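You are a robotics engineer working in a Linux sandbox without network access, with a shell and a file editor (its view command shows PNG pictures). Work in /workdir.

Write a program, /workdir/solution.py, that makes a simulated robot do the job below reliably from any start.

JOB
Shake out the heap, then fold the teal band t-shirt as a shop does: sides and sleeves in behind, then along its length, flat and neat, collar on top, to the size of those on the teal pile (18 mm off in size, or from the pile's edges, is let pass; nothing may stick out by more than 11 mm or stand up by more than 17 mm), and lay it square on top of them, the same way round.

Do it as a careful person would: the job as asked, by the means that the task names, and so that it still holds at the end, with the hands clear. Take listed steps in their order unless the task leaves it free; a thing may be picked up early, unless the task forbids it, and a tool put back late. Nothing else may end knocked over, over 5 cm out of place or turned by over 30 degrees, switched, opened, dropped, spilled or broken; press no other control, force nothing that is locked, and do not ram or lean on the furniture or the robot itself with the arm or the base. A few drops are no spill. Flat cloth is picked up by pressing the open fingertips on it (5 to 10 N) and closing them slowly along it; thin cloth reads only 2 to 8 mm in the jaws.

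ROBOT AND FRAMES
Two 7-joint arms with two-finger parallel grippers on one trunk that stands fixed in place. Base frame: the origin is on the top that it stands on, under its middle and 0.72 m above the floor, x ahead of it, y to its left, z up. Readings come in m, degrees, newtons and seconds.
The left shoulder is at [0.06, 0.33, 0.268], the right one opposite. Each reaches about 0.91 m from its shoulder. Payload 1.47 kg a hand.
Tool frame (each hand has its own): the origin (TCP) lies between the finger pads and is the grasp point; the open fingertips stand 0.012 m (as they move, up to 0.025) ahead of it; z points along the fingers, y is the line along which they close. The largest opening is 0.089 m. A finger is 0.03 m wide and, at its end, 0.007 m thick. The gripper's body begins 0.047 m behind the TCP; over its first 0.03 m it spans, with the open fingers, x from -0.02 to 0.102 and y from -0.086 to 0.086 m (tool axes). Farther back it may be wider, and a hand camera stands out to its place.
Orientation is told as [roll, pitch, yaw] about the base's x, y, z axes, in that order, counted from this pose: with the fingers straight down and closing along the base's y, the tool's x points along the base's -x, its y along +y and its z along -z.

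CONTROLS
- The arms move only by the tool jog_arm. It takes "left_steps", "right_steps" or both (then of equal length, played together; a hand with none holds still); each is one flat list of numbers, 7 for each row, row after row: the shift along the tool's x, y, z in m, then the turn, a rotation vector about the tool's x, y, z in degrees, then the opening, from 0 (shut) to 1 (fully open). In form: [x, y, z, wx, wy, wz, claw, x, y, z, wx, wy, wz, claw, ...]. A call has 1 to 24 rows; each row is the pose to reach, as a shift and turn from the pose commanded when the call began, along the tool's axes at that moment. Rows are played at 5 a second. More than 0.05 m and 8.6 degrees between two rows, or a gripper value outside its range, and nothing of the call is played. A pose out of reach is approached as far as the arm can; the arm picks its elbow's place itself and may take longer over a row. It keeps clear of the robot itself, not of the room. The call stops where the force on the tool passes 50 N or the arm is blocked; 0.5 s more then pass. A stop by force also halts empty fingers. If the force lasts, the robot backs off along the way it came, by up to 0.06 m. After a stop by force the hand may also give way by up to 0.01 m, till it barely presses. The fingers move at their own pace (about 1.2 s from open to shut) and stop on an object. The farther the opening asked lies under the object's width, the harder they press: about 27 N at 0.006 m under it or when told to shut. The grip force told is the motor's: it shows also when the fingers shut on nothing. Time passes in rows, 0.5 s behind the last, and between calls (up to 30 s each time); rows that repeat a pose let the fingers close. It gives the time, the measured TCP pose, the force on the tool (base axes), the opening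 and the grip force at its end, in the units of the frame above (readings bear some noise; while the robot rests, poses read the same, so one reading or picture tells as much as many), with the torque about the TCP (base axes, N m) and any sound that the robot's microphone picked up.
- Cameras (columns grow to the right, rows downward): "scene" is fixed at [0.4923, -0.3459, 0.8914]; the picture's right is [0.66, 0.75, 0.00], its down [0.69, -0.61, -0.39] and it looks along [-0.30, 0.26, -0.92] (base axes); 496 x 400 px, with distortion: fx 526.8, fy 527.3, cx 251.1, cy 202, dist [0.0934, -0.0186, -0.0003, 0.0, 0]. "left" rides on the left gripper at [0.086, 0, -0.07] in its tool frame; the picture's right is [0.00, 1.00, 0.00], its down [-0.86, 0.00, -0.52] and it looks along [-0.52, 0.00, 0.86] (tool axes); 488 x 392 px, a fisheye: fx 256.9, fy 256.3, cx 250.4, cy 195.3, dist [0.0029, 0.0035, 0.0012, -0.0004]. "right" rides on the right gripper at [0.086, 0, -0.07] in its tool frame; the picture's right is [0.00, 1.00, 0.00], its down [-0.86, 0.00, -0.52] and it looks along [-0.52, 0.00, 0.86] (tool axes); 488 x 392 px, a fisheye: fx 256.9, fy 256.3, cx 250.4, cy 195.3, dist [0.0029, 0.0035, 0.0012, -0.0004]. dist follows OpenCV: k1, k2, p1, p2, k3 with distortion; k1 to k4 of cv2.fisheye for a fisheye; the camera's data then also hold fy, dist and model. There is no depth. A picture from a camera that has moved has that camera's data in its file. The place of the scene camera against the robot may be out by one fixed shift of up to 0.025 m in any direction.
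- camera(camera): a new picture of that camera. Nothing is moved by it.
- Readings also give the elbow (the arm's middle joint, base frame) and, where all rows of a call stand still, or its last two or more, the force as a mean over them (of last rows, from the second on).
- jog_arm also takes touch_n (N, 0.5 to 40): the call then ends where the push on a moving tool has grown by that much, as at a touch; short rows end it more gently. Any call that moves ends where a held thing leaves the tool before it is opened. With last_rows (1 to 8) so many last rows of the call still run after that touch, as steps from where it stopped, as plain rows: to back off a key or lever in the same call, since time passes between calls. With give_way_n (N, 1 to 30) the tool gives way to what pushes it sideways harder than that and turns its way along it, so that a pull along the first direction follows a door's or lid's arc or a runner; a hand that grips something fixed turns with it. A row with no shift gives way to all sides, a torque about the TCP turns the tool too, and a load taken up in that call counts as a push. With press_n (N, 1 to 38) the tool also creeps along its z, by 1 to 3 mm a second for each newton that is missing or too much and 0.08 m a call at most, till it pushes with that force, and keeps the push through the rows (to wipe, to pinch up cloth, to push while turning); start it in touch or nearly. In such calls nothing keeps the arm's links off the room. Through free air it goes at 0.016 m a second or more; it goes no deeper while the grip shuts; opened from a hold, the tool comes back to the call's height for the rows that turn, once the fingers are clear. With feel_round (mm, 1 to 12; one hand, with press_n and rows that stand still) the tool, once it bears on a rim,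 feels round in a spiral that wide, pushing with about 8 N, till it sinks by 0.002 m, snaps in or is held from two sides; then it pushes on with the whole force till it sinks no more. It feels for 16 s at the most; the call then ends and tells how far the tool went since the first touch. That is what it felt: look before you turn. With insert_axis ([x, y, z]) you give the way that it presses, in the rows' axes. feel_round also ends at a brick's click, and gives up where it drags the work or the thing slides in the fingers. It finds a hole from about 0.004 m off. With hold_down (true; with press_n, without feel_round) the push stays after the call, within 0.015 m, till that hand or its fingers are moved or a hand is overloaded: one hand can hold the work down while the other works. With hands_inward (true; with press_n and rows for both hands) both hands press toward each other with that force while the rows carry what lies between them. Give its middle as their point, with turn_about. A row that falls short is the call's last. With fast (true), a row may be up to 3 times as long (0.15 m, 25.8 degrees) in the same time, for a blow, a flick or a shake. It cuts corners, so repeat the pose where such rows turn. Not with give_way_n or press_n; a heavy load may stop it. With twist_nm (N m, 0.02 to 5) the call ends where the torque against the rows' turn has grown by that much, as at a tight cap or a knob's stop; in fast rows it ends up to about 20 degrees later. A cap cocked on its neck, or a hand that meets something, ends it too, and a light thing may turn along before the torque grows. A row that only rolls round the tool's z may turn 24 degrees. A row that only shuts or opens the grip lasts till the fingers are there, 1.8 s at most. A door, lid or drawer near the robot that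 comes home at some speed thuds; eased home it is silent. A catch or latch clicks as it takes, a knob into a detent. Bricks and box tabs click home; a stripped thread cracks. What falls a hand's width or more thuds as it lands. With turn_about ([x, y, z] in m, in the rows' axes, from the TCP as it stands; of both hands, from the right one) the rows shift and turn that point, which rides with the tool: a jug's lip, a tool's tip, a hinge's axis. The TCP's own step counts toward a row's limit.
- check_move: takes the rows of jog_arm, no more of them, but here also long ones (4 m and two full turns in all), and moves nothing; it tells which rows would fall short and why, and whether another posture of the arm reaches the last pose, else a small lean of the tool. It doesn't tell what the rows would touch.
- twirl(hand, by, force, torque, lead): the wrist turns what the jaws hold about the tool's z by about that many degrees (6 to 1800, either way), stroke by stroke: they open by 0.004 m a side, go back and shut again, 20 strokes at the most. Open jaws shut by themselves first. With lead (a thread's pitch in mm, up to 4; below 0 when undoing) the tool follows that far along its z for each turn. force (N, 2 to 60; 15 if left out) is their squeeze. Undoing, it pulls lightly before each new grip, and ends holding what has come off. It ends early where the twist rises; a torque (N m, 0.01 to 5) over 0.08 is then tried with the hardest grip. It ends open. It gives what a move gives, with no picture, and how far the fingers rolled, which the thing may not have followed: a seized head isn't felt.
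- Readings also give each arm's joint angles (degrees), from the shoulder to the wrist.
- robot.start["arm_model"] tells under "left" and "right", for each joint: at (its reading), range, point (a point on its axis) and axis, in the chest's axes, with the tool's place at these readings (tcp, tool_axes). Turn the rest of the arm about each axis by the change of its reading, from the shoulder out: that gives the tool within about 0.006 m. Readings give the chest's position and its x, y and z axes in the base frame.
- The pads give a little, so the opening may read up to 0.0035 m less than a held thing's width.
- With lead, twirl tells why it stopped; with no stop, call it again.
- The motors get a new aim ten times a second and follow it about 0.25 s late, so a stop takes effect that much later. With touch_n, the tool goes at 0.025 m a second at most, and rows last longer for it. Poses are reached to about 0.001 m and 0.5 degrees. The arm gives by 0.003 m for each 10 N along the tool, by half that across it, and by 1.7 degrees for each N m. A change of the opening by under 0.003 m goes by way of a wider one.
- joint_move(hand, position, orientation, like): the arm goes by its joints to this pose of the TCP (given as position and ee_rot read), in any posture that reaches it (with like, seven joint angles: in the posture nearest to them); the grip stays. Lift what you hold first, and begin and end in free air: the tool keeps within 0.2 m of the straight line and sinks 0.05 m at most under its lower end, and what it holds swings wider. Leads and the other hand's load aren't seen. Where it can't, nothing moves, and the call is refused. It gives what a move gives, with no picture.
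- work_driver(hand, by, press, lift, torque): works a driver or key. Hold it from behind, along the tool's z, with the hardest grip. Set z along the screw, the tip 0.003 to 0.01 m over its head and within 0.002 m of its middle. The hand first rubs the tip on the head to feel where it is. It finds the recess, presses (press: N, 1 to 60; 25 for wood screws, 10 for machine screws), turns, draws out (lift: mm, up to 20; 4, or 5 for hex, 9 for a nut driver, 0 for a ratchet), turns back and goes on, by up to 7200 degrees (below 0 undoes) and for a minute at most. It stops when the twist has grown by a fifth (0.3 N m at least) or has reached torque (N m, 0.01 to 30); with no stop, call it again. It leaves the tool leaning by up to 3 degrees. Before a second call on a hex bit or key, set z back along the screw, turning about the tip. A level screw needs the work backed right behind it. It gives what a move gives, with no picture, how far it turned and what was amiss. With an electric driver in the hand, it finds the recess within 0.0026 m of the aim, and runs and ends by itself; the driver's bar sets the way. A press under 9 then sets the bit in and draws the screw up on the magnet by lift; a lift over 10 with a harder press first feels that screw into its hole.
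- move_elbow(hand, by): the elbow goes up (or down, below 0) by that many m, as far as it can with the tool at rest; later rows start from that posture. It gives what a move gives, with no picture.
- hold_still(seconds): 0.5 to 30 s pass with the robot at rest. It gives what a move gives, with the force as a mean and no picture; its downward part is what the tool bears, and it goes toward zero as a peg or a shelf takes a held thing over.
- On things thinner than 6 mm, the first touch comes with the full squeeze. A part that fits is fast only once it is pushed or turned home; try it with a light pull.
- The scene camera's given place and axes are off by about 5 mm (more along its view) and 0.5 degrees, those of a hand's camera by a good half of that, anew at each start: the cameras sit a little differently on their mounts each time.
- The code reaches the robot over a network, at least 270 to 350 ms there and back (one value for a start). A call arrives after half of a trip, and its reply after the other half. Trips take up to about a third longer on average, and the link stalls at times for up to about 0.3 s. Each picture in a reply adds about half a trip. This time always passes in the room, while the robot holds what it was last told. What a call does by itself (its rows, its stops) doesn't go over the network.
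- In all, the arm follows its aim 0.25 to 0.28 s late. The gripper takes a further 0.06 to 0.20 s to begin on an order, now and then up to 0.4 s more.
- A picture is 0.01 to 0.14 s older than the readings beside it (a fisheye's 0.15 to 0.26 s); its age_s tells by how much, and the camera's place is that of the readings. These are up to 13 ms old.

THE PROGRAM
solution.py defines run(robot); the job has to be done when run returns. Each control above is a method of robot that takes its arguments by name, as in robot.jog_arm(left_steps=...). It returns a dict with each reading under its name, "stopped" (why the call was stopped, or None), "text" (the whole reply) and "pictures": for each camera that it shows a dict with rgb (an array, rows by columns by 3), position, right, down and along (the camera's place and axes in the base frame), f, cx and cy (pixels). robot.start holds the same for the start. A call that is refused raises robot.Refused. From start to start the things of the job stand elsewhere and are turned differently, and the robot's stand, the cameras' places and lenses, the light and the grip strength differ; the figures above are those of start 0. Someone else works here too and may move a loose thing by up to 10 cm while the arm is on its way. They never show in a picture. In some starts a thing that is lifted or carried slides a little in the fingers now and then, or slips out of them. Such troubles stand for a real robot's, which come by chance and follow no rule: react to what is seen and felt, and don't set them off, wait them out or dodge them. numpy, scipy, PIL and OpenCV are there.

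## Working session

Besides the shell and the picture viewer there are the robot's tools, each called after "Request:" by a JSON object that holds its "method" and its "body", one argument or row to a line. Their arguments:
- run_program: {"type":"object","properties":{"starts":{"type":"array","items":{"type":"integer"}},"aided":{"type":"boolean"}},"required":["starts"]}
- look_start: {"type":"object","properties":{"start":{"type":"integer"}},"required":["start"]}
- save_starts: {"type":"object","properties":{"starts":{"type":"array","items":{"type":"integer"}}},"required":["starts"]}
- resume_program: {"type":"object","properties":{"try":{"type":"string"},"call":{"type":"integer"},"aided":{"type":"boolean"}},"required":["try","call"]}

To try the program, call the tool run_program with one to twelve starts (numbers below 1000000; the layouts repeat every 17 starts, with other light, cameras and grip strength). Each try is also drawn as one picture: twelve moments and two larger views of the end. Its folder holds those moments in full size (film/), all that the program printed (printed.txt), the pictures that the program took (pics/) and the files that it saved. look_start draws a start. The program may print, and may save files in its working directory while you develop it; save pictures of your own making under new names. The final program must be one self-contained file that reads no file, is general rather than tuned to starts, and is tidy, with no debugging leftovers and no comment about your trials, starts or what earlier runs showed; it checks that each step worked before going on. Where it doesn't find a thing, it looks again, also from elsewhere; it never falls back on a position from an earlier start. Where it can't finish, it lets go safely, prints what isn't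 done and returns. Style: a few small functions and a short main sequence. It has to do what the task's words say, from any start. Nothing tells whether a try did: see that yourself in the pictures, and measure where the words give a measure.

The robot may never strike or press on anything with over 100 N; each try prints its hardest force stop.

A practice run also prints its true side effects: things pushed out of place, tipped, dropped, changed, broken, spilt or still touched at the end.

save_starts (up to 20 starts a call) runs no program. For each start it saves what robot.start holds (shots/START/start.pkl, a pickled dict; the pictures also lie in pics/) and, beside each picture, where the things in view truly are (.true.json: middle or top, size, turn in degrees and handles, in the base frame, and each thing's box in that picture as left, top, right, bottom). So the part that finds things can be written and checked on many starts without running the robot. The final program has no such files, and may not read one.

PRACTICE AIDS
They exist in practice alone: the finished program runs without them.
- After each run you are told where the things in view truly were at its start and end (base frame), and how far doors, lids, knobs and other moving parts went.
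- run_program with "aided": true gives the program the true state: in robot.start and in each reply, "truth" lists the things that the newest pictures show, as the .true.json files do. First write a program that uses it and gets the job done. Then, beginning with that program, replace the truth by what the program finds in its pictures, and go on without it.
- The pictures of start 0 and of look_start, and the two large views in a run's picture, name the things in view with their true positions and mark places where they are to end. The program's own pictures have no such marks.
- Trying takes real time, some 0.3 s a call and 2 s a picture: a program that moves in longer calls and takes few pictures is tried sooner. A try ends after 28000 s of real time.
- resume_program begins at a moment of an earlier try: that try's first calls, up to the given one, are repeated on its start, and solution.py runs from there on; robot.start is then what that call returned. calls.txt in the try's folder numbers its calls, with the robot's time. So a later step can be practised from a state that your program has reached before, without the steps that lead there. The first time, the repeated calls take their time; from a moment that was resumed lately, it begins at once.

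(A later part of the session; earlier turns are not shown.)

```bash
cd /workdir; cat src/c_act.py
```

```text
# ---------------------------------------------------------------- looking

def view(hand, p, z=0.48):
    return pose(hand, p, z, lean=14 * unit(p - SHOULDER[hand]), claw=1.0)


def view_over(hand, p, z):
    """The hand's camera straight over p."""
    return view(hand, p - 0.03 * unit(p - SHOULDER[hand]), z)


def park(hand):
    return view(hand, 0.3 + 0.33j if hand == "left" else 0.3 - 0.5j, 0.4)


def find_pile(arms, near, beside=False):
    """The pile's rectangle, seen from right above it. beside: the cells that the shirt covers."""
    places = [near, near - 0.15, near + 0.15j - 0.05]
    for _ in range(5):
        arms.go({"left": [view_over("left", places[0], 0.4)]})
        green = greenness(arms.picture("left"), PILE_TOP - 0.01)
        patch = pile_patch(green)
        pile = cloth(green, patch | ndimage.binary_dilation(patch, iterations=20) & ~np.array(beside), folded=True)
        if pile is None or not pile.face_up:
            places.append(places.pop(0))
            continue
        box = rectangle(pile)
        if abs(box.centre - places[0]) < 0.03:
            return SimpleNamespace(centre=box.centre, axis=box.axis, length=LENGTH, width=WIDTH, print=print_place(pile, box))
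        places[0] = box.centre
    raise Setback("the pile is not in sight")


def survey(arms):
    """Where the table ends, where the pile lies, and the middle of the free part between them."""
    arms.swing("right", view("right", 0.36 - 0.3j, 0.43))
    arms.swing("left", view("left", 0.36 + 0.25j, 0.4))
    green = greenness(arms.picture("right"), 0.0)
    table = ndimage.binary_opening(ndimage.median_filter(np.nan_to_num(green, nan=-1) > -0.06, 5), iterations=3)
    steps = np.arange(0, 0.55, CELL)
    far, right = (np.median([steps[inside(table, p + way * steps).argmin()] for p in starts])
                  for way, starts in ((1, 0.3 - 1j * np.linspace(0, 0.33, 12)), (-1j, np.linspace(0.2, 0.5, 12) - 0.1j)))
    pile = find_pile(arms, 0.5 + 0.28j)
    left = (pile.centre + pile.axis * (np.array([-1, 1]) * LENGTH - 1j * WIDTH) / 2).imag.min()
    return SimpleNamespace(far=0.3 + far, right=-0.1 - right, pile=pile, middle=max(left - 0.275, -0.1 - right + 0.27))


def find_shirt(arms, room, hand, z=0.004, within=True, folded=False):
    green = greenness(arms.picture(hand), z)
    table = (GRID.real < room.far + 0.03) & (GRID.imag > room.right - 0.03) & within
    return cloth(green, table & ~ndimage.binary_dilation(pile_patch(green), iterations=6), folded)


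def look(arms, room, z=0.004, over=None):
    """Lifts the hands clear and finds the shirt with the right hand's camera, else with the left's."""
    for hand, other, middle in (("right", "left", room.middle - 0.06), ("left", "right", room.middle + 0.2)):
        arms.go({h: [arms.raised(h)] for h in HANDS})
        arms.approach({other: [park(other)], hand: [view(hand, complex(0.37, middle)) if over is None else view_over(hand, over, 0.33)]})
        shirt = find_shirt(arms, room, hand, z, folded=over is not None)
        if shirt:
            return shirt
    raise Setback("the shirt is not in sight")


def neat_box(thing, axis, length, width, what):
    """The rectangle round the folded shirt, if that fills it and has the right size."""
    box = rectangle(thing, axis)
    if (abs(box.length - length) > LEEWAY or abs(box.width - width) > LEEWAY
            or beyond(box, thing.edge).max() > STICK_OUT or thing.area < 0.92 * box.length * box.width):
        raise Setback(f"the {what} is not neat")
    return box


def neat_packet(thing, axis, pile, what):
    """The same for a shirt that has to look like those on the pile."""
    box = neat_box(thing, axis, pile.length, pile.width, what)
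    off = print_place(thing, box) - pile.print if thing.face_up else np.inf
    if abs(off.real) > 0.03 or abs(off.imag) > LEEWAY:
        raise Setback(f"the {what} does not show its front as the pile does")
    return box


# ---------------------------------------------------------------- holding cloth

def check(arms, hands):
    if not all(arms.holds(hand) for hand in hands):
        raise Setback("a hand holds no cloth")


def pinch(arms, spots, thick=0.006, force=7):
    """Presses the open fingertips on the cloth and shuts them. spots: for each hand, a place and a heading."""
    goals = {}
    for hand, (p, heading) in reversed(spots.items()):
        at, rot, _ = pose(hand, p, thick, heading)
        at += UP * (abs(rot.as_matrix()[2, :2]) @ [0.015, 0.024])
        apart = p - np.mean([spot[0] for spot in spots.values()])
        wide = 0.4 * apart if abs(apart) < 0.14 else 0j
        goals[hand] = [pose(hand, p + wide, z, heading, claw=0.45) for z in (0.27, 0.1)] + [(at + 0.012 * UP, rot), (at,)]
    for claw, move in ((0.45, arms.approach), (0.65, arms.go)):
        move(goals)
        arms.play({hand: [(arms.pos[hand], arms.rot[hand], c) for c in [claw] * 7 + [0.0]] for hand in goals}, press_n=force)
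        goals = {hand: [(*way[-2], 0.65), way[-1]] for hand, way in goals.items() if not arms.holds(hand)}
        if not goals:
            return
    raise Setback("the fingers took no cloth")


def clamp(arms, spots, thick, bite):
    """Takes the edge of a stack: the inner finger stays on it while the outer one sweeps all layers up from the table.

    spots: for each hand, a place on the edge and the way inward. The inner finger stands bite inside the edge.
    """
    def stage(hand, gap):
        edge, inward = spots[hand]
        across = max(1j * inward, -1j * inward, key=np.real)
        cramped = np.clip(250 * (0.27 - abs(edge - SHOULDER[hand])), 0, 12)     # then the wrist gives way sideways
        lean = np.degrees(np.arcsin(thick / (gap + 0.007))) * inward - cramped * across
        at, rot, claw = pose(hand, edge + inward * (bite - gap / 2), -0.0015, across, lean, gap / 0.089)
        return at + UP * (abs(rot.as_matrix()[2, :2]) @ [0.01, gap / 2 + 0.007]), rot, claw
    wide, ways = bite + 0.02, {}
    for hand, (edge, inward) in reversed(spots.items()):
        at, rot, claw = stage(hand, wide)
        ways[hand] = [(at + xyz(0.05 * inward, 0.14), rot, claw), (at + 0.03 * UP,), (at + 0.008 * UP,), (at,)]
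    arms.approach(ways)
    arms.play({hand: [stage(hand, gap) for gap in np.linspace(wide, 0.012, 9)] + [(*stage(hand, 0.012)[:2], 0.0)] * 2 for hand in spots})
    check(arms, spots)


def let_go(arms, hands):
    """Opens the fingers and draws them back along themselves."""
    arms.go({hand: [(None, None, 0.4), (arms.pos[hand] + arms.rot[hand].apply([0, 0, -0.04]),)] for hand in hands})


def brush_off(arms, strokes):
    """Opens the fingers and, swinging them from the wrist, brushes the edge that they held down flat as they rise."""
    line, goals = unit(arms.at("left") - arms.at("right")), {}
    for hand, stroke in strokes.items():
        at, rot = arms.pos[hand] + xyz(stroke), Rot.from_rotvec(xyz(-4j * stroke)) * arms.rot[hand]
        goals[hand] = [(None, None, 0.4), (at + 0.008 * UP, rot), (at + 0.03 * UP,), (at + xyz(0.02 * SIDE[hand] * line, 0.06),)]
    arms.go(goals, step=0.025)


def shake(arms, hands, stroke):
    arms.play({hand: [(arms.pos[hand] - np.array(stroke) * k, arms.rot[hand], 0.0) for k in (1, 0, 1, 0)] for hand in hands}, fast=True)
    check(arms, hands)


class Pair:
    """Both hands on the cloth. line points from the right hand to the left, and the hands turn with it."""

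    def __init__(self, arms, leans=(0j, 0j)):
        left, right = (arms.at(hand) for hand in HANDS)
        self.half, self.line = np.linalg.norm(arms.tips("left") - arms.tips("right")) / 2, unit(left - right)
        self.arms, self.twist = arms, {hand: arms.heading(hand) / self.line for hand in HANDS}
        self.centre, self.z = (left + right) / 2, max(arms.tips(hand)[2] for hand in HANDS)
        self.lean = dict(zip(HANDS, leans))

    @classmethod
    def take(cls, arms, left, right):
        if abs(left - right) < 0.2:
            raise Setback("the hands would come too near each other")
        line, spots = unit(left - right), {}
        for hand, p in zip(HANDS, (left, right)):
            out = p - SHOULDER[hand]
            spots[hand] = p, unit(out) if abs(out) > 0.715 else -SIDE[hand] * line      # a leaning hand closes across its lean
        pinch(arms, spots, thick=0.008)
        return cls(arms)

    def carry(self, *stations, step=0.045):
        """stations: (centre, height, line) each."""
        goals = {hand: [] for hand in HANDS}
        for centre, z, line in stations:
            turn = np.angle(line / self.line)
            n = int(max(np.hypot(abs(centre - self.centre) + abs(turn) * self.half, z - self.z) / step, abs(turn) / 0.13)) + 1
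            for t, hand in product(np.arange(1, n + 1) / n, HANDS):
                now = self.line * np.exp(1j * turn * t)
                goals[hand].append(pose(hand, self.centre + (centre - self.centre) * t + SIDE[hand] * self.half * now,
                                        self.z + (z - self.z) * t, self.twist[hand] * now, self.lean[hand]))
            self.centre, self.z, self.line = centre, z, line
        self.arms.go(goals, step=0.0495)
        check(self.arms, HANDS)

    def lay(self, end, height):
        """Sinks to end in a low arc, so that the hanging cloth lies down behind the hands, and lets go."""
        arms, way, n = self.arms, unit(end - self.centre), 12
        arc = [(t + 0.1 * np.sin(np.pi * t), t - 0.1 * np.sin(np.pi * t), t) for t in np.arange(1, n + 1) / n]
        arms.go({hand: [pose(hand, self.centre + (end - self.centre) * on + SIDE[hand] * self.half * self.line,
                             self.z + (height - self.z) * down, self.twist[hand] * self.line, self.lean[hand] * (1 - t))
                        for on, down, t in arc] for hand in HANDS})
        check(arms, HANDS)
        brush_off(arms, {hand: 0.04 * way for hand in HANDS})

    def stretch(self):
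        """Draws the left hand away till the cloth is taut."""
        arms = self.arms
        end = pose("left", arms.at("right") + 0.56 * self.line, self.z, self.twist["left"] * self.line)
        arms.go({"left": [end]}, step=0.015, touch_n=2)
        self.half = abs(arms.at("left") - arms.at("right")) / 2 - 0.006
        self.carry((self.centre, self.z, self.line))


# ---------------------------------------------------------------- shaking out

def spread(pair, room, hang, near=0.225):
    """Lifts the shirt, shakes it and lays it down, drawing it toward the robot till it lies smooth."""
    pair.carry((pair.centre, pair.z + 0.1, pair.line), (0.45 + 1j * room.middle, hang + 0.1, 1j))
    pair.stretch()
    shake(pair.arms, HANDS, [0.1, 0, 0.06])
    pair.half = min(pair.half, 0.245)
    y = max(room.middle, room.right + 0.045 + pair.half)
    start, end = complex(0.69, y), complex(near, y)
    pair.carry((start, hang + 0.03, 1j))
    pair.carry((start, hang, 1j), (start - hang + 0.04, 0.04, 1j), (end, 0.012, 1j))
    let_go(pair.arms, HANDS)


def trail(arms, room, hand, hang):
    """Lets the shirt hang from one hand, shakes it and draws it out along the table, toward that hand's side."""
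    other, side = HANDS[hand == "left"], SIDE[hand]
    middle, run = complex(0.38, room.middle), min(hang, 0.41)
    heading = 1j if hand == "right" else None
    arms.go({hand: [arms.raised(hand), pose(hand, middle, hang + 0.1, heading)], other: [arms.raised(other), park(other)]})
    shake(arms, [hand], [0, 0, 0.13])
    way = [(0, 0.08), (0, 0.025), (0.5, 0.025), (1, 0.025)]
    arms.go({hand: [pose(hand, middle + 1j * side * (run * t - 0.2), hang + up - run * t, heading) for t, up in way]})
    check(arms, [hand])


def pinch_end(arms, room, hand, shirt):
    """Pinches that end of the shirt which lies on the hand's side."""
    if shirt is None:
        raise Setback("the shirt's end is not in sight")
    tip = shirt.edge[(shirt.edge.imag * SIDE[hand]).argmax()]
    inward = unit(GRID[shirt.mask & (abs(GRID - tip) < 0.06)].mean() - tip)
    spot = hold_spot(room, shirt, hand, tip, 1j * inward)
    if abs(spot - arms.at(HANDS[hand == "left"])) < 0.25 and any(map(arms.holds, HANDS)):
        raise Setback("the shirt hangs too short")
    pinch(arms, {hand: (spot, max(inward, -inward, key=lambda h: (h / (0.5 - 1j * SIDE[hand])).real))}, thick=0.012)


def grab_heap(arms, room, shirt):
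    """Shuts the left hand on the top of the heap, lower each time that it finds nothing."""
    top = GRID[shirt.mask][ndimage.distance_transform_edt(shirt.mask)[shirt.mask].argmax()]
    base = PILE_TOP if beyond(room.pile, top) < 0.03 else 0
    arms.go({"left": [pose("left", top, 0.25, claw=0.5)]})
    for z in (0.06, 0.035) if shirt.area < 0.04 else ():
        arms.go({"left": [pose("left", top, base + z, claw=0.5), (None, None, 0.0)]})
        if arms.now["left_grip_width"] > 0.002:
            return
        arms.go({"left": [(None, None, 0.5)]})
    pinch(arms, {"left": (top, None)}, thick=base + 0.02)


def shake_out(arms, room, by_end=False):
    """Hangs the shirt up, then from the end that hung lowest, and spreads it between that and the next lowest."""
    shirt = look(arms, room, 0.02)
    arms.go({"right": [park("right")]})
    if by_end:
        pinch_end(arms, room, "left", shirt)
    else:
        grab_heap(arms, room, shirt)
    trail(arms, room, "left", 0.52 if by_end else 0.34)
    let_go(arms, ["left"])
    pinch_end(arms, room, "right", look(arms, room))
    trail(arms, room, "right", 0.56)
    arms.go({"left": [view("left", complex(0.35, room.middle + 0.17), 0.34)]})
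    pinch_end(arms, room, "left", find_shirt(arms, room, "left"))
    spread(Pair(arms), room, 0.335)


def best_corners(shirt, side, held, stuck):
    """The corners to open the shirt by: hem and sleeve, or both sleeves to turn it round or to let the hem fall open."""
    if side.cost > 0.028:
        return corner_pair(shirt, held)
    return side.hem if side.hem_left and not stuck else on_top_edge(side, 0.06 - 0.32j), on_top_edge(side, 0.11 + 0.3j)


def lay_by_corners(arms, room, shirt, corners):
    left, right = corners if is_left(*corners) else corners[::-1]
    spots = (hold_spot(room, shirt, hand, p, 1j * unit(left - right)) for hand, p in zip(HANDS, (left, right)))
    spread(Pair.take(arms, *spots), room, 0.425)


# ---------------------------------------------------------------- folding

def lay_by_side(arms, room, shirt, side):
    """Takes the shirt by the fold line of one side; if it lay front up, that side so comes to hang behind."""
    shoulder = entry(shirt, on_top_edge(side, 0.025 + 1j * FOLD), side.top_axis, 0.02)
    hem = side.hem + 0.03 * (side.axis + side.out)
    if side.square:
        hem = entry(shirt, side.hem - (HEM.imag - FOLD) * side.low_axis * 1j * side.sign, -side.low_axis, 0.018)
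    pair = Pair.take(arms, *(hold_spot(room, shirt, hand, p, side.out) for hand, p in zip(HANDS, (hem, shoulder))))
    spread(pair, room, 0.355, np.clip(room.far - 0.32, 0.225, 0.27))


def fold_over(arms, shifts, leans, rise, height):
    """Carries the edge that the hands hold over in an arc, by their shifts, and lays it down at height."""
    n, goals = int(max(map(abs, shifts)) / 0.025) + 1, {}
    for hand, shift, lean in zip(HANDS, shifts, leans):
        start, z, heading = arms.at(hand), arms.tips(hand)[2], arms.heading(hand)
        goals[hand] = [pose(hand, start + shift * (1 - np.cos(np.pi * t)) / 2,
                            z * (1 - t) ** 2 + height * t + rise * abs(shift) * np.sin(np.pi * t), heading, -lean * t * unit(shift))
                       for t in np.arange(1, n + 1) / n]
    arms.go(goals, step=0.0495)
    check(arms, HANDS)
    brush_off(arms, {hand: 0.012 * unit(shift) for hand, shift in zip(HANDS, shifts)})


def fold_second_side(arms, room, shirt, side, crease):
    """Folds the open side of the shirt, which lies front down, over its back."""
    start, along = crease
    out, spots, shifts = along * 1j * side.sign, {}, []
    for hand, near, depth, roll in (("left", side.hem - 0.02 * along, 0.008, 0.024),
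                                    ("right", on_top_edge(side, 0.127 + 0.262j), 0.005, 0.029)):
        spot = entry(shirt, near, -out, depth)
        spot -= out * max(spot.real - room.far + 0.02, 0)
        flap = ((spot - start) / out).real - STRIP
        spots[hand] = spot, -SIDE[hand] * along
        shifts.append(-out * (2 * flap - roll))
    pinch(arms, spots)
    fold_over(arms, shifts, (25, 25), 0.36, 0.012)


def fold_sides(arms, room):
    """Spreads the shirt anew till it lies front down with one side on its back, then folds the other side in.

    Returns the way from collar to hem.
    """
    behind, by_side, by_corners = False, 0, 0
    for step in count(1):
        if arms.now["time"] > LAST_SPREAD:
            raise Setback("the shirt does not come to lie flat")
        held = [arms.at(hand) for hand in HANDS]
        shirt = look(arms, room)
        side = find_side(shirt, room.far)
        crease = behind and side.flat and not shirt.face_up and first_crease(shirt, side)
        if crease:
            fold_second_side(arms, room, shirt, side, crease)
            return crease[1]
        stuck = by_side > 1
        by_side = by_side + 1 if side.hem_left and side.cost < 0.022 - 0.004 * by_side else 0
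        behind = by_side and shirt.face_up
        corners = not by_side and by_corners < 8 and shirt.area > 0.066 and best_corners(shirt, side, held, stuck)
        by_corners = by_corners + 1 if corners else 0
        if by_side:
            lay_by_side(arms, room, shirt, side)
        elif corners:
            lay_by_corners(arms, room, shirt, corners)
        else:
            shake_out(arms, room, by_end=step % 2 and np.ptp(shirt.edge.imag) > 0.3)


def end_spots(thing, box, way):
    """For each hand, a place on that end of the cloth, by its far or its near edge, and the way inward from there."""
    end = box.centre + way * box.length / 2
    outs = sorted((1j * way, -1j * way), key=lambda out: -out.real)
    middle = np.mean([entry(thing, end - 0.06 * way + out * box.width / 2, -out, 0) for out in outs]) + 0.04 * way
    middle = np.mean([entry(thing, middle + out * 0.078, -way, 0) for out in outs])
    return {hand: (middle + out * HOLD, -way) for hand, out in zip(HANDS, outs)}


def lying_half(pair, room, crease, axis):
    """Holds the cloth up over the crease and finds what still lies on the table on the collar's side."""
    pair.carry((crease - 0.03 * axis, 0.235, pair.line), step=0.035)
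    return find_shirt(pair.arms, room, "left", 0.007, ((GRID - crease) / axis).real < -0.11)


def take_packet(arms, room, near, axis):
    """Checks the packet, which lies collar down, finds the pile anew and takes the packet by its open end."""
    packet = look(arms, room, 0.016, near)
    box = neat_box(packet, axis, LENGTH, WIDTH, "packet")
    room.pile = find_pile(arms, room.pile.centre, ndimage.binary_dilation(packet.mask, iterations=5))
    clamp(arms, end_spots(packet, box, -box.axis), thick=0.006, bite=0.041)
    pair = Pair(arms)
    pair.carry((pair.centre + 0.04 * axis, 0.1, pair.line), step=0.035)
    return pair


def fold_length(arms, room, axis):
    """Lifts the hem, which draws the strip to the left, lays it on the shoulders and lifts both. Returns that hold."""
    strip = look(arms, room, 0.007)
    box = neat_box(strip, axis, HEM.real, STRIP, "strip")
    axis, drag = box.axis, min(room.middle + 0.25, 0.1) - box.centre.imag
    clamp(arms, end_spots(strip, box, axis), thick=0.003, bite=0.03)
    pair, crease = Pair(arms, (0j, 15 * axis)), box.centre + drag * axis
    pair.half += 0.004
    pair.carry((pair.centre, 0.07, pair.line), (pair.centre + (drag - LIFT_PULL) * axis, 0.25, pair.line), step=0.035)
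    half = lying_half(pair, room, crease, axis)
    for _ in range(3 if half else 0):
        shoulders = np.mean([p for p, _ in end_spots(half, rectangle(half, axis), -axis).values()])
        pair.carry((shoulders + 0.22 * axis, 0.19, pair.line), step=0.035)
        pair.lay(shoulders + 0.037 * axis, 0.014)
        pair = take_packet(arms, room, shoulders + 0.1 * axis, axis)
        half = lying_half(pair, room, crease - 0.025 * axis, axis)
        if half is None:
            hanging = find_shirt(arms, room, "left")
            if hanging is None or hanging.area < 0.03:
                return pair
            break
    raise Setback("the hands did not get hold of both halves")


# ---------------------------------------------------------------- stacking

def lay_on_pile(pair, room):
    """Sets the fold of the hanging packet on the pile's far edge and lays the packet down toward the robot, collar up."""
    arms, pile, line = pair.arms, room.pile, room.pile.axis * 1j
    start, end = pile.centre + pile.axis * (LENGTH / 2 + 0.035), pile.centre - pile.axis * (LENGTH / 2 - 0.036)
    pair.carry((pair.centre + 0.05, 0.295, unit(pair.line + line)), (start, 0.295, line), step=0.035)
    pair.carry((start, PILE_TOP + 0.18, line), step=0.025)
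    pair.lay(end, PILE_TOP + 0.014)
    arms.go({"left": [arms.raised("left")], "right": [pose("right", complex(0.36, room.middle), 0.27)]})


def pat_flat(arms, pile):
    row = np.array([-0.085, -0.025, 0.035, 0.09]) + 0.068j
    spots = pile.centre + pile.axis * np.r_[row, 0.09, 0.04, row[::-1].conj()]
    arms.go({"left": [pose("left", p, PILE_TOP + z, pile.axis, claw=0.45) for p in spots for z in (0.055, 0.02, 0.01, 0.01, 0.055)]})


def check_stack(arms, pile):
    """Looks down along both sides of the pile: the shirt on it has to be neat, front up, and in line with its edges."""
    masks = [beyond(pile, GRID) < 0.1] * 2
    for side in (1, -1):
        arms.go({"left": [arms.raised("left"), view_over("left", pile.centre + 0.07j * side * pile.axis, 0.32)]})
        green = greenness(arms.picture("left"), PILE_TOP + 0.014)
        own = hull(largest(ndimage.binary_opening((green > 0.3) & (green < 0.68), iterations=3)))
        nearer = ndimage.distance_transform_edt(~own) < ndimage.distance_transform_edt(~(green > 0.68))
        stack, shirt = (cloth(green, within, folded=True) for within in (masks[0], masks[1] & nearer & own.any()))
        if shirt is None:
            raise Setback("the shirt does not lie on the pile")
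        masks = stack.mask, shirt.mask
    box = neat_packet(shirt, pile.axis, pile, "shirt on the pile")
    corners = np.array([1 + 1j, 1 - 1j, -1 - 1j, -1 + 1j]) / 2
    ours, theirs = (b.centre + b.axis * (corners.real * b.length + 1j * corners.imag * b.width) for b in (box, pile))
    off = (ours - theirs) / pile.axis
    rim = beyond(pile, shirt.edge)
    if max(*abs(off.real), *abs(off.imag), rim.max() + 0.003, -rim.min() - 0.008, beyond(box, stack.edge).max() - 0.008) > LEEWAY:
        raise Setback("the shirt does not lie square on the pile")


def take_back(arms, room):
    """Takes the shirt off the pile again."""
    pinch(arms, {"left": (room.pile.centre, None)}, thick=PILE_TOP + 0.025)
    arms.go({"left": [pose("left", room.pile.centre, 0.45)]})


def put_down(arms, room):
    """Lays down whatever is still held, over the free part of the table, and draws the hands back."""
    lifted = [hand for hand in HANDS if arms.holds(hand) and arms.tips(hand)[2] > 0.06]
    with suppress(Setback):
        if lifted:
            let_go(arms, [HANDS[lifted[0] == "left"]])
            trail(arms, room, lifted[0], 0.42)
    for hand in HANDS:
        with suppress(Setback):
            let_go(arms, [hand])
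    with suppress(Setback):
        arms.go({hand: [arms.raised(hand), park(hand)] for hand in HANDS})
    for hand in HANDS:
        with suppress(Setback):
            arms.swing(hand, park(hand))
```

```bash
cd /workdir; cat src/b_see.py
```

```text
# ---------------------------------------------------------------- seeing

CELL, CORNER = 0.002, 0.85 + 0.65j
GRID = CORNER - CELL * (np.arange(450)[:, None] + 1j * np.arange(660))

# The flat shirt, from the middle of its neck: real toward the hem, imaginary across.
NECK, SLEEVE, HEM = 0.055j, 0.118 + 0.27j, 0.48 + 0.174j
TOP_EDGE = np.array([0.018 - 0.094j, 0.008 - 0.07j, -NECK, 0.011 - 0.03j, 0.015, 0.011 + 0.03j, NECK,
                     0.008 + 0.07j, 0.045 + 0.165j, SLEEVE, 0.19 + 0.226j])
NOTCH = np.r_[TOP_EDGE[:8], TOP_EDGE[0].conjugate()]
HEM_CORNER = np.array([HEM - 0.12, HEM, HEM - 0.12j])


def from_above(pic, z):
    """The fisheye picture laid on GRID at height z."""
    rays = np.dstack([GRID.real, GRID.imag, np.full(GRID.shape, z)]) - pic["position"]
    x, y, depth = (rays @ pic[axis] for axis in ("right", "down", "along"))
    r = np.hypot(x, y) + 1e-12
    t = np.arctan2(r, depth)
    scale = t * np.polyval([*pic["dist"][3::-1], 1], t * t) / r
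    return cv2.remap(pic["rgb"], (x * scale * pic["f"] + pic["cx"]).astype("f4"),
                     (y * scale * pic["fy"] + pic["cy"]).astype("f4"), cv2.INTER_LINEAR)


def greenness(pic, z):
    """Green against red, counted from the table's: about 0.56 on the shirt, 0.8 on the pile; nan where unseen."""
    rgb = from_above(pic, z)
    red, green, _ = np.moveaxis(np.log(cv2.GaussianBlur(rgb, (0, 0), 0.7) + 4.0), -1, 0)
    seen = ndimage.binary_erosion(rgb.any(axis=2), iterations=2)
    near = seen & (abs(GRID.real - 0.33) < 0.18) & (abs(GRID.imag) < 0.4)
    bright = near & (red >= np.percentile(red[near], 75))
    return np.where(seen, green - red - np.median((green - red)[bright]), np.nan)


def largest(mask):
    labels, count = ndimage.label(mask)
    return labels == 1 + np.bincount(labels.ravel(), minlength=2)[1:].argmax() if count else mask


def hull(mask):
    filled = np.zeros(mask.shape, "u1")
    if mask.any():
        cv2.fillConvexPoly(filled, cv2.convexHull(cv2.findNonZero(mask.astype("u1"))), 1)
    return filled > 0


def pile_patch(green):
    """The cells where the pile shows."""
    shirt = ndimage.binary_opening((green > 0.35) & (green < 0.66), iterations=6)
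    return hull(largest(ndimage.binary_opening(green > 0.7, iterations=3))) & ~shirt


def inside(mask, p):
    cell = (CORNER - np.asarray(p)) / CELL
    return mask[np.clip(np.rint(cell.real).astype(int), 0, mask.shape[0] - 1),
                np.clip(np.rint(cell.imag).astype(int), 0, mask.shape[1] - 1)]


def resample(line):
    way = np.r_[0, np.cumsum(abs(np.diff(line)))]
    return np.interp(np.arange(0, way[-1], 0.004), way, line)


def outline(mask):
    """The edge of the mask, clockwise."""
    col, row = max(cv2.findContours(mask.astype("u1"), cv2.RETR_EXTERNAL, cv2.CHAIN_APPROX_NONE)[0], key=len)[:, 0].T
    edge = ndimage.gaussian_filter1d(GRID[row, col], 1.5, mode="wrap")
    if (edge.conj() * np.roll(edge, -1)).imag.sum() > 0:
        edge = edge[::-1]
    return resample(np.r_[edge, edge[0]])


def cloth(green, within, folded=False):
    """The largest teal thing: its mask, outline, area, and the places where its print shows."""
    teal = within & (green > 0.2) & ndimage.binary_dilation(green > 0.35, iterations=2)
    mask = ndimage.binary_closing(teal, iterations=2) | teal
    mask = largest(ndimage.binary_opening(ndimage.binary_fill_holes(mask), iterations=1))
    if folded:
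        mask = hull(mask)
    if mask.sum() * CELL ** 2 < 0.005:
        return None
    ink = ndimage.binary_erosion(mask, iterations=4) & ~teal
    return SimpleNamespace(mask=mask, edge=outline(mask), area=mask.sum() * CELL ** 2, ink=GRID[ink],
                           face_up=ink.sum() * CELL ** 2 > 0.0008)


def rectangle(thing, long_side=None):
    """The rectangle round a thing: centre, axis (toward its print's side), length and width."""
    axes = np.exp(1j * np.radians(np.arange(0, 90, 0.5)))
    local = thing.edge[None] / axes[:, None]
    axis = axes[(np.ptp(local.real, axis=1) * np.ptp(local.imag, axis=1)).argmin()]
    toward = thing.ink.mean() - thing.edge.mean() if long_side is None else long_side
    axis = max(axis * 1j ** np.arange(4), key=lambda a: (toward / a).real)
    local = thing.edge / axis
    (near, far), (right, left) = np.percentile(local.real, [3, 95]), np.percentile(local.imag, [7, 93])
    return SimpleNamespace(centre=axis * complex(near + far, right + left) / 2, axis=axis, length=far - near, width=left - right)


def print_place(thing, box):
    """Where the print begins below the collar, in the box's axes."""
    local = (thing.ink - box.centre) / box.axis
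    return complex(np.percentile(local.real, 10), np.median(local.imag))


def beyond(box, p):
    """How far p lies outside the box; below 0 inside it."""
    local = (p - box.centre) / box.axis
    return np.maximum(abs(local.real) - box.length / 2, abs(local.imag) - box.width / 2)


def match(edge, pattern, far):
    """Lays the pattern on the edge from each of its points, as far as the table goes: misfit, origin and axis of each."""
    pattern = resample(pattern)
    runs = edge[(np.arange(len(edge))[:, None] + np.arange(len(pattern))) % len(edge)]
    weights = np.cumprod(runs.real < far - 0.005, axis=1) + 1e-6

    def mean(values):
        return (weights * values).sum(axis=1, keepdims=True) / weights.sum(axis=1, keepdims=True)
    middles, shapes = mean(runs), pattern - mean(pattern)
    axes = unit(mean((runs - middles) * shapes.conj()))
    misfit = np.sqrt(mean(abs(runs - middles - axes * shapes) ** 2))[:, 0] + 0.02 * (1 - weights.mean(axis=1)) ** 2
    return misfit, (middles - axes * mean(pattern))[:, 0], axes[:, 0]


def fit_side(shirt, sign, far):
    """Where the neck, sleeve and hem corner of one side of the flat shirt fit the outline best, and at what cost."""
    def mirror(p):
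        return p if sign > 0 else np.conj(p)
    (whole, *_), (notch, *_), (top, necks, top_axes), (low, origins, low_axes) = (
        match(shirt.edge[::sign], mirror(pattern), far) for pattern in (TOP_EDGE, NOTCH, TOP_EDGE[:-2], HEM_CORNER))
    hems = origins + low_axes * mirror(HEM)
    gap = abs(hems - (necks + top_axes * mirror(HEM))[:, None])
    body = mirror((np.linspace(0.08, 0.3, 5)[:, None] + 1j * np.linspace(0, 0.14, 4)).ravel())
    bare = 1 - inside(shirt.mask, necks[:, None] + top_axes[:, None] * body).mean(axis=1)
    cost = (whole + 2 * notch + 0.02 * bare)[:, None] + 0.25 * low + 0.04 * gap + 0.004 * abs(np.angle(low_axes / top_axes[:, None]))
    i, j = np.unravel_index(cost.argmin(), cost.shape)
    i, j = (min((k + np.arange(-n, n + 1)) % len(low), key=misfit.__getitem__) for k, misfit, n in ((i, top, 4), (j, low, 8)))
    axis = unit((hems[j] - necks[i]) / mirror(HEM))
    return SimpleNamespace(
        cost=cost.min(), sign=sign, axis=axis, out=axis * 1j * sign, neck=necks[i], top_axis=top_axes[i],
        hem=hems[j], low_axis=low_axes[j], square=low[j] < 0.008,
        flat=top[i] < 0.004 and low[j] < 0.005 and abs(abs(hems[j] - necks[i]) - abs(HEM)) < 0.02,
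        hem_left=is_left(hems[j], hems[j] - 0.43 * axis) and abs(hems[j] - SHOULDER["left"]) < REACH + 0.06)


def find_side(shirt, far):
    """The side that shows best; rather the far one, and rather one whose hem is for the left hand."""
    return min((fit_side(shirt, sign, far) for sign in (1, -1)), key=lambda s: s.cost - 0.004 * (s.out.real + s.hem_left))


def on_top_edge(side, p):
    """Where a point of the flat shirt's upper part lies."""
    return side.neck + side.top_axis * complex(p.real, p.imag * side.sign)


def is_left(p, q):
    """Whether the left hand can take p and the right hand q without the arms crossing."""
    return sum(SIDE[hand] * (abs(p - shoulder) - abs(q - shoulder)) for hand, shoulder in SHOULDER.items()) < 0.06


def first_crease(shirt, side):
    """The line of the other side's fold, if that lies straight and where it belongs: a point and its direction."""
    local = (shirt.edge - side.neck) / side.axis
    along, across = local.real, local.imag * side.sign
    part = (across < -0.06) & (along > 0.07) & (along < HEM.real - 0.035)
    if part.sum() < 60:
        return None
    line = np.polyfit(along[part], across[part], 1)
    off = np.polyval(line, along) - across
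    if abs(np.polyval(line, [0.04, HEM.real]) + STRIP / 2).max() > 0.014 or off.max() > 0.012 or off[part].min() < -0.012:
        return None
    return side.neck + side.out * line[1], unit(side.axis + side.out * line[0])


def entry(shirt, p, way, depth):
    """The point that lies depth inside the cloth's edge, on the line through p along way."""
    line = p + way * np.arange(-0.06, 0.1, 0.001)
    return line[inside(shirt.mask, line).argmax()] + way * depth


def hold_spot(room, shirt, hand, p, across):
    """The free place on the table nearest to p where both fingertips, closing along across, stand on cloth."""
    free = (GRID.real < room.far - 0.02) & (GRID.imag > room.right + 0.04) & (beyond(room.pile, GRID) > 0.03)
    places = GRID[shirt.mask & free & (abs(GRID - SHOULDER[hand]) < REACH)]
    if not len(places):
        raise Setback("the shirt lies out of reach")
    tips = across * np.array([0.026 + 0.006j, 0.026 - 0.006j, -0.026 + 0.006j, -0.026 - 0.006j, 0.012j, -0.012j])
    off = (~inside(shirt.mask, places[:, None] + tips)).sum(axis=1)
    return places[(abs(places - p) + 0.012 * off).argmin()]


def corner_pair(shirt, held):
    """Two corners of the outline with the cloth on one side of them, other than the two held last.

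    The span of the last hold tells what was held. After the sleeves a pair on the right brings the neck to the right,
    after the hem one on the left does; after one side, the far pair opens the other side.
    """
    edge, places = outline(hull(shirt.mask)), GRID[shirt.mask][::10]
    turn = -np.angle((np.roll(edge, -10) - edge) / (edge - np.roll(edge, 10)))
    peaks = np.flatnonzero((turn == ndimage.maximum_filter1d(turn, 21, mode="wrap")) & (turn > 0.7))
    x, y = shirt.edge.real - shirt.edge.real.min(), shirt.edge.imag
    by_sleeves = shirt.area > 0.12 and np.ptp(y[x < 0.08]) > np.ptp(y[x > 0.16]) + 0.04
    toward, scores = -1j if by_sleeves else (1j, 1, -1j)[np.digitize(abs(held[0] - held[1]), [0.295, 0.385])], {}
    for i, j in combinations(sorted(peaks, key=lambda k: -(edge[k] / toward).imag), 2):
        p, q = edge[i], edge[j]
        share = (((places - p) / (q - p)).imag > 0).mean()
        if 0.26 < abs(p - q) < 0.57 and not all(min(abs(p - old), abs(q - old)) < 0.1 for old in held):
            scores[p, q] = min(turn[i], 1.7) + min(turn[j], 1.7) - 6 * min(share, 1 - share) + 2 * ((p + q) / toward).real
    return max(scores, key=scores.get, default=None)
```

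```bash
cd /workdir; export OMP_NUM_THREADS=1 OPENBLAS_NUM_THREADS=1; cat dev/acts.py; python dev/acts.py 035; python dev/acts.py 034; sed -n 1,90p src/z_debug.py | grep -n "side\b" | head -20
```

```text
import sys,re,glob
for d in sorted(glob.glob(f'/workdir/runs/{sys.argv[1]}_start*'),key=lambda s:int(s.split('start')[1])):
    out=[];t=0;n=0
    for l in open(d+'/log.txt'):
        m=re.search(r't=(\d+\.\d) #(\d+)',l)
        if m: t=float(m[1]);n=int(m[2])
        if re.match('SHAKE|SIDE|CORNERS|TUCK|STRIP|PACKET|SETBACK|[A-Z]{3,}',l) and not l.startswith(('SEEN','ROOM')):
            w=l.split()[0]; out.append(f'{w}@{n}'+('('+l[8:60].strip()+')' if w=='SETBACK' else ''))
    print(d.split('/')[-1],' '.join(out))
035_start119 SHAKE@6 CORNERS@46 SIDE@62 SIDE@78 SIDE@94 SETBACK@106(the shirt does not come to lie flat)
035_start120 SHAKE@6 ENDSHAKE@46 CORNERS@87 SIDE@103 SETBACK@115(the shirt does not come to lie flat)
035_start121 SHAKE@6 ENDSHAKE@46 CORNERS@87 CORNERS@103 SETBACK@115(the shirt does not come to lie flat)
035_start123 SHAKE@6 SIDE@46 CORNERS@62 SIDE@78 CORNERS@94 SETBACK@106(the shirt does not come to lie flat)
035_start130 SHAKE@6 SIDE@46 SIDE@62 SIDE@78 SIDE@94 CORNERS@110 SETBACK@122(the shirt does not come to lie flat)
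035_start131 SHAKE@6 CORNERS@46 SIDE@62 CORNERS@78 CORNERS@94 CORNERS@110 SETBACK@122(the shirt does not come to lie flat)
035_start135 SHAKE@6 ENDSHAKE@46 CORNERS@87 SIDE@103 SETBACK@115(the shirt does not come to lie flat)
035_start136 SHAKE@6 ENDSHAKE@46 CORNERS@87 SIDE@103 SETBACK@115(the shirt does not come to lie flat)
035_start140 SHAKE@6 CORNERS@46 SIDE@62 FOLD@78 STRIP@89 PACKET@105 PAT@123 STACK@130 DONE@130
035_start152 SHAKE@6 CORNERS@46 SIDE@62 FOLD@78 STRIP@89 PACKET@105 PAT@123 STACK@130 DONE@130
035_start169 SHAKE@6 CORNERS@48 SIDE@64 SIDE@80 FOLD@96 STRIP@107 PACKET@123 PAT@141 STACK@148 SETBACK@148(the shirt on the pile does not show its front as the)
035_start186 SHAKE@6 ENDSHAKE@48 CORNERS@89 SIDE@105 SETBACK@117(the shirt does not come to lie flat)
034_start102 SHAKE@6 SIDE@46 SIDE@62 FOLD@78 STRIP@89 PACKET@105 PAT@123 STACK@130 SETBACK@130(the shirt on the pile does not show its front as the) TAKEBACK@130 CORNERS@148 CORNERS@164 CORNERS@180 SIDE@196 SIDE@212 SIDE@228 FOLD@244 STRIP@255 PACKET@271 SETBACK@280(the hands did not get hold of both halves)
034_start104 SHAKE@6 SIDE@46 SIDE@62 FOLD@78 STRIP@89 PACKET@105 PAT@123 STACK@130 DONE@130
034_start106 SHAKE@6 SIDE@48 SIDE@64 SIDE@80 FOLD@96 STRIP@107 PACKET@123 PAT@141 STACK@148 SETBACK@148(the shirt on the pile does not show its front as the) TAKEBACK@148 ENDSHAKE@166 CORNERS@207 CORNERS@223 CORNERS@239 SIDE@255 SIDE@271 SIDE@287 SIDE@303 SETBACK@315(the shirt does not come to lie flat)
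034_start107 SHAKE@6 ENDSHAKE@46 CORNERS@87 CORNERS@103 SIDE@119 SIDE@135 FOLD@151 STRIP@162 PACKET@178 PAT@196 STACK@203 DONE@203
034_start108 SHAKE@6 CORNERS@46 CORNERS@62 SIDE@78 SIDE@94 FOLD@110 STRIP@121 PACKET@137 PAT@155 STACK@162 DONE@162
034_start110 SHAKE@6 SETBACK@31(the shirt hangs too short) ENDSHAKE@45 CORNERS@86 CORNERS@102 SETBACK@109(stopped in row 8 (right hand): the held thing left t) SHAKE@118 ENDSHAKE@159 CORNERS@200 CORNERS@216 CORNERS@232 CORNERS@248 SIDE@264 SIDE@280 FOLD@296 STRIP@307 PACKET@323 PAT@341 STACK@348 DONE@348
034_start111 SHAKE@6 CORNERS@46 CORNERS@62 SIDE@78 FOLD@94 STRIP@105 PACKET@121 PAT@140 STACK@147 SETBACK@147(the shirt does not lie square on the pile) TAKEBACK@147 ENDSHAKE@165 CORNERS@206 CORNERS@222 CORNERS@238 SIDE@254 SIDE@270 FOLD@286 STRIP@297 PACKET@313 PAT@332 STACK@339 DONE@339
034_start113 SHAKE@6 SIDE@46 SIDE@62 SIDE@78 FOLD@94 STRIP@105 PACKET@121 PAT@139 STACK@146 DONE@146
034_start114 SHAKE@6 CORNERS@46 SIDE@62 SIDE@78 FOLD@94 STRIP@105 PACKET@121 SETBACK@130(the hands did not get hold of both halves) SHAKE@145 CORNERS@191 CORNERS@207 CORNERS@223 CORNERS@239 CORNERS@255 CORNERS@271 SHAKE@287 SETBACK@325(the shirt does not come to lie flat)
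034_start116 SHAKE@6 ENDSHAKE@46 SIDE@87 CORNERS@103 SIDE@119 SIDE@135 SIDE@151 FOLD@167 STRIP@178 PACKET@194 PAT@212 STACK@219 DONE@219
034_start118 SHAKE@6 SIDE@46 SIDE@62 SIDE@78 FOLD@94 STRIP@105 PACKET@121 PAT@139 STACK@146 SETBACK@146(the shirt does not lie square on the pile) TAKEBACK@146 ENDSHAKE@164 SHAKE@205 CORNERS@247 CORNERS@263 SIDE@279 SIDE@295 FOLD@311 STRIP@322 PACKET@338 SETBACK@346(the left hand fell short)
38:def _crease(r, shirt, side):
39:    local = (shirt.edge - side.neck) / side.axis
40:    along, across = local.real, local.imag * side.sign
48:hook("find_side", after=lambda r, shirt, far: say("SEEN area %.3f up %s" % (shirt.area, shirt.face_up), r))
54:for _n, _t in (("lay_by_side", "SIDE"), ("fold_second_side", "FOLD"), ("take_back", "TAKEBACK"), ("pat_flat", "PAT")):
```

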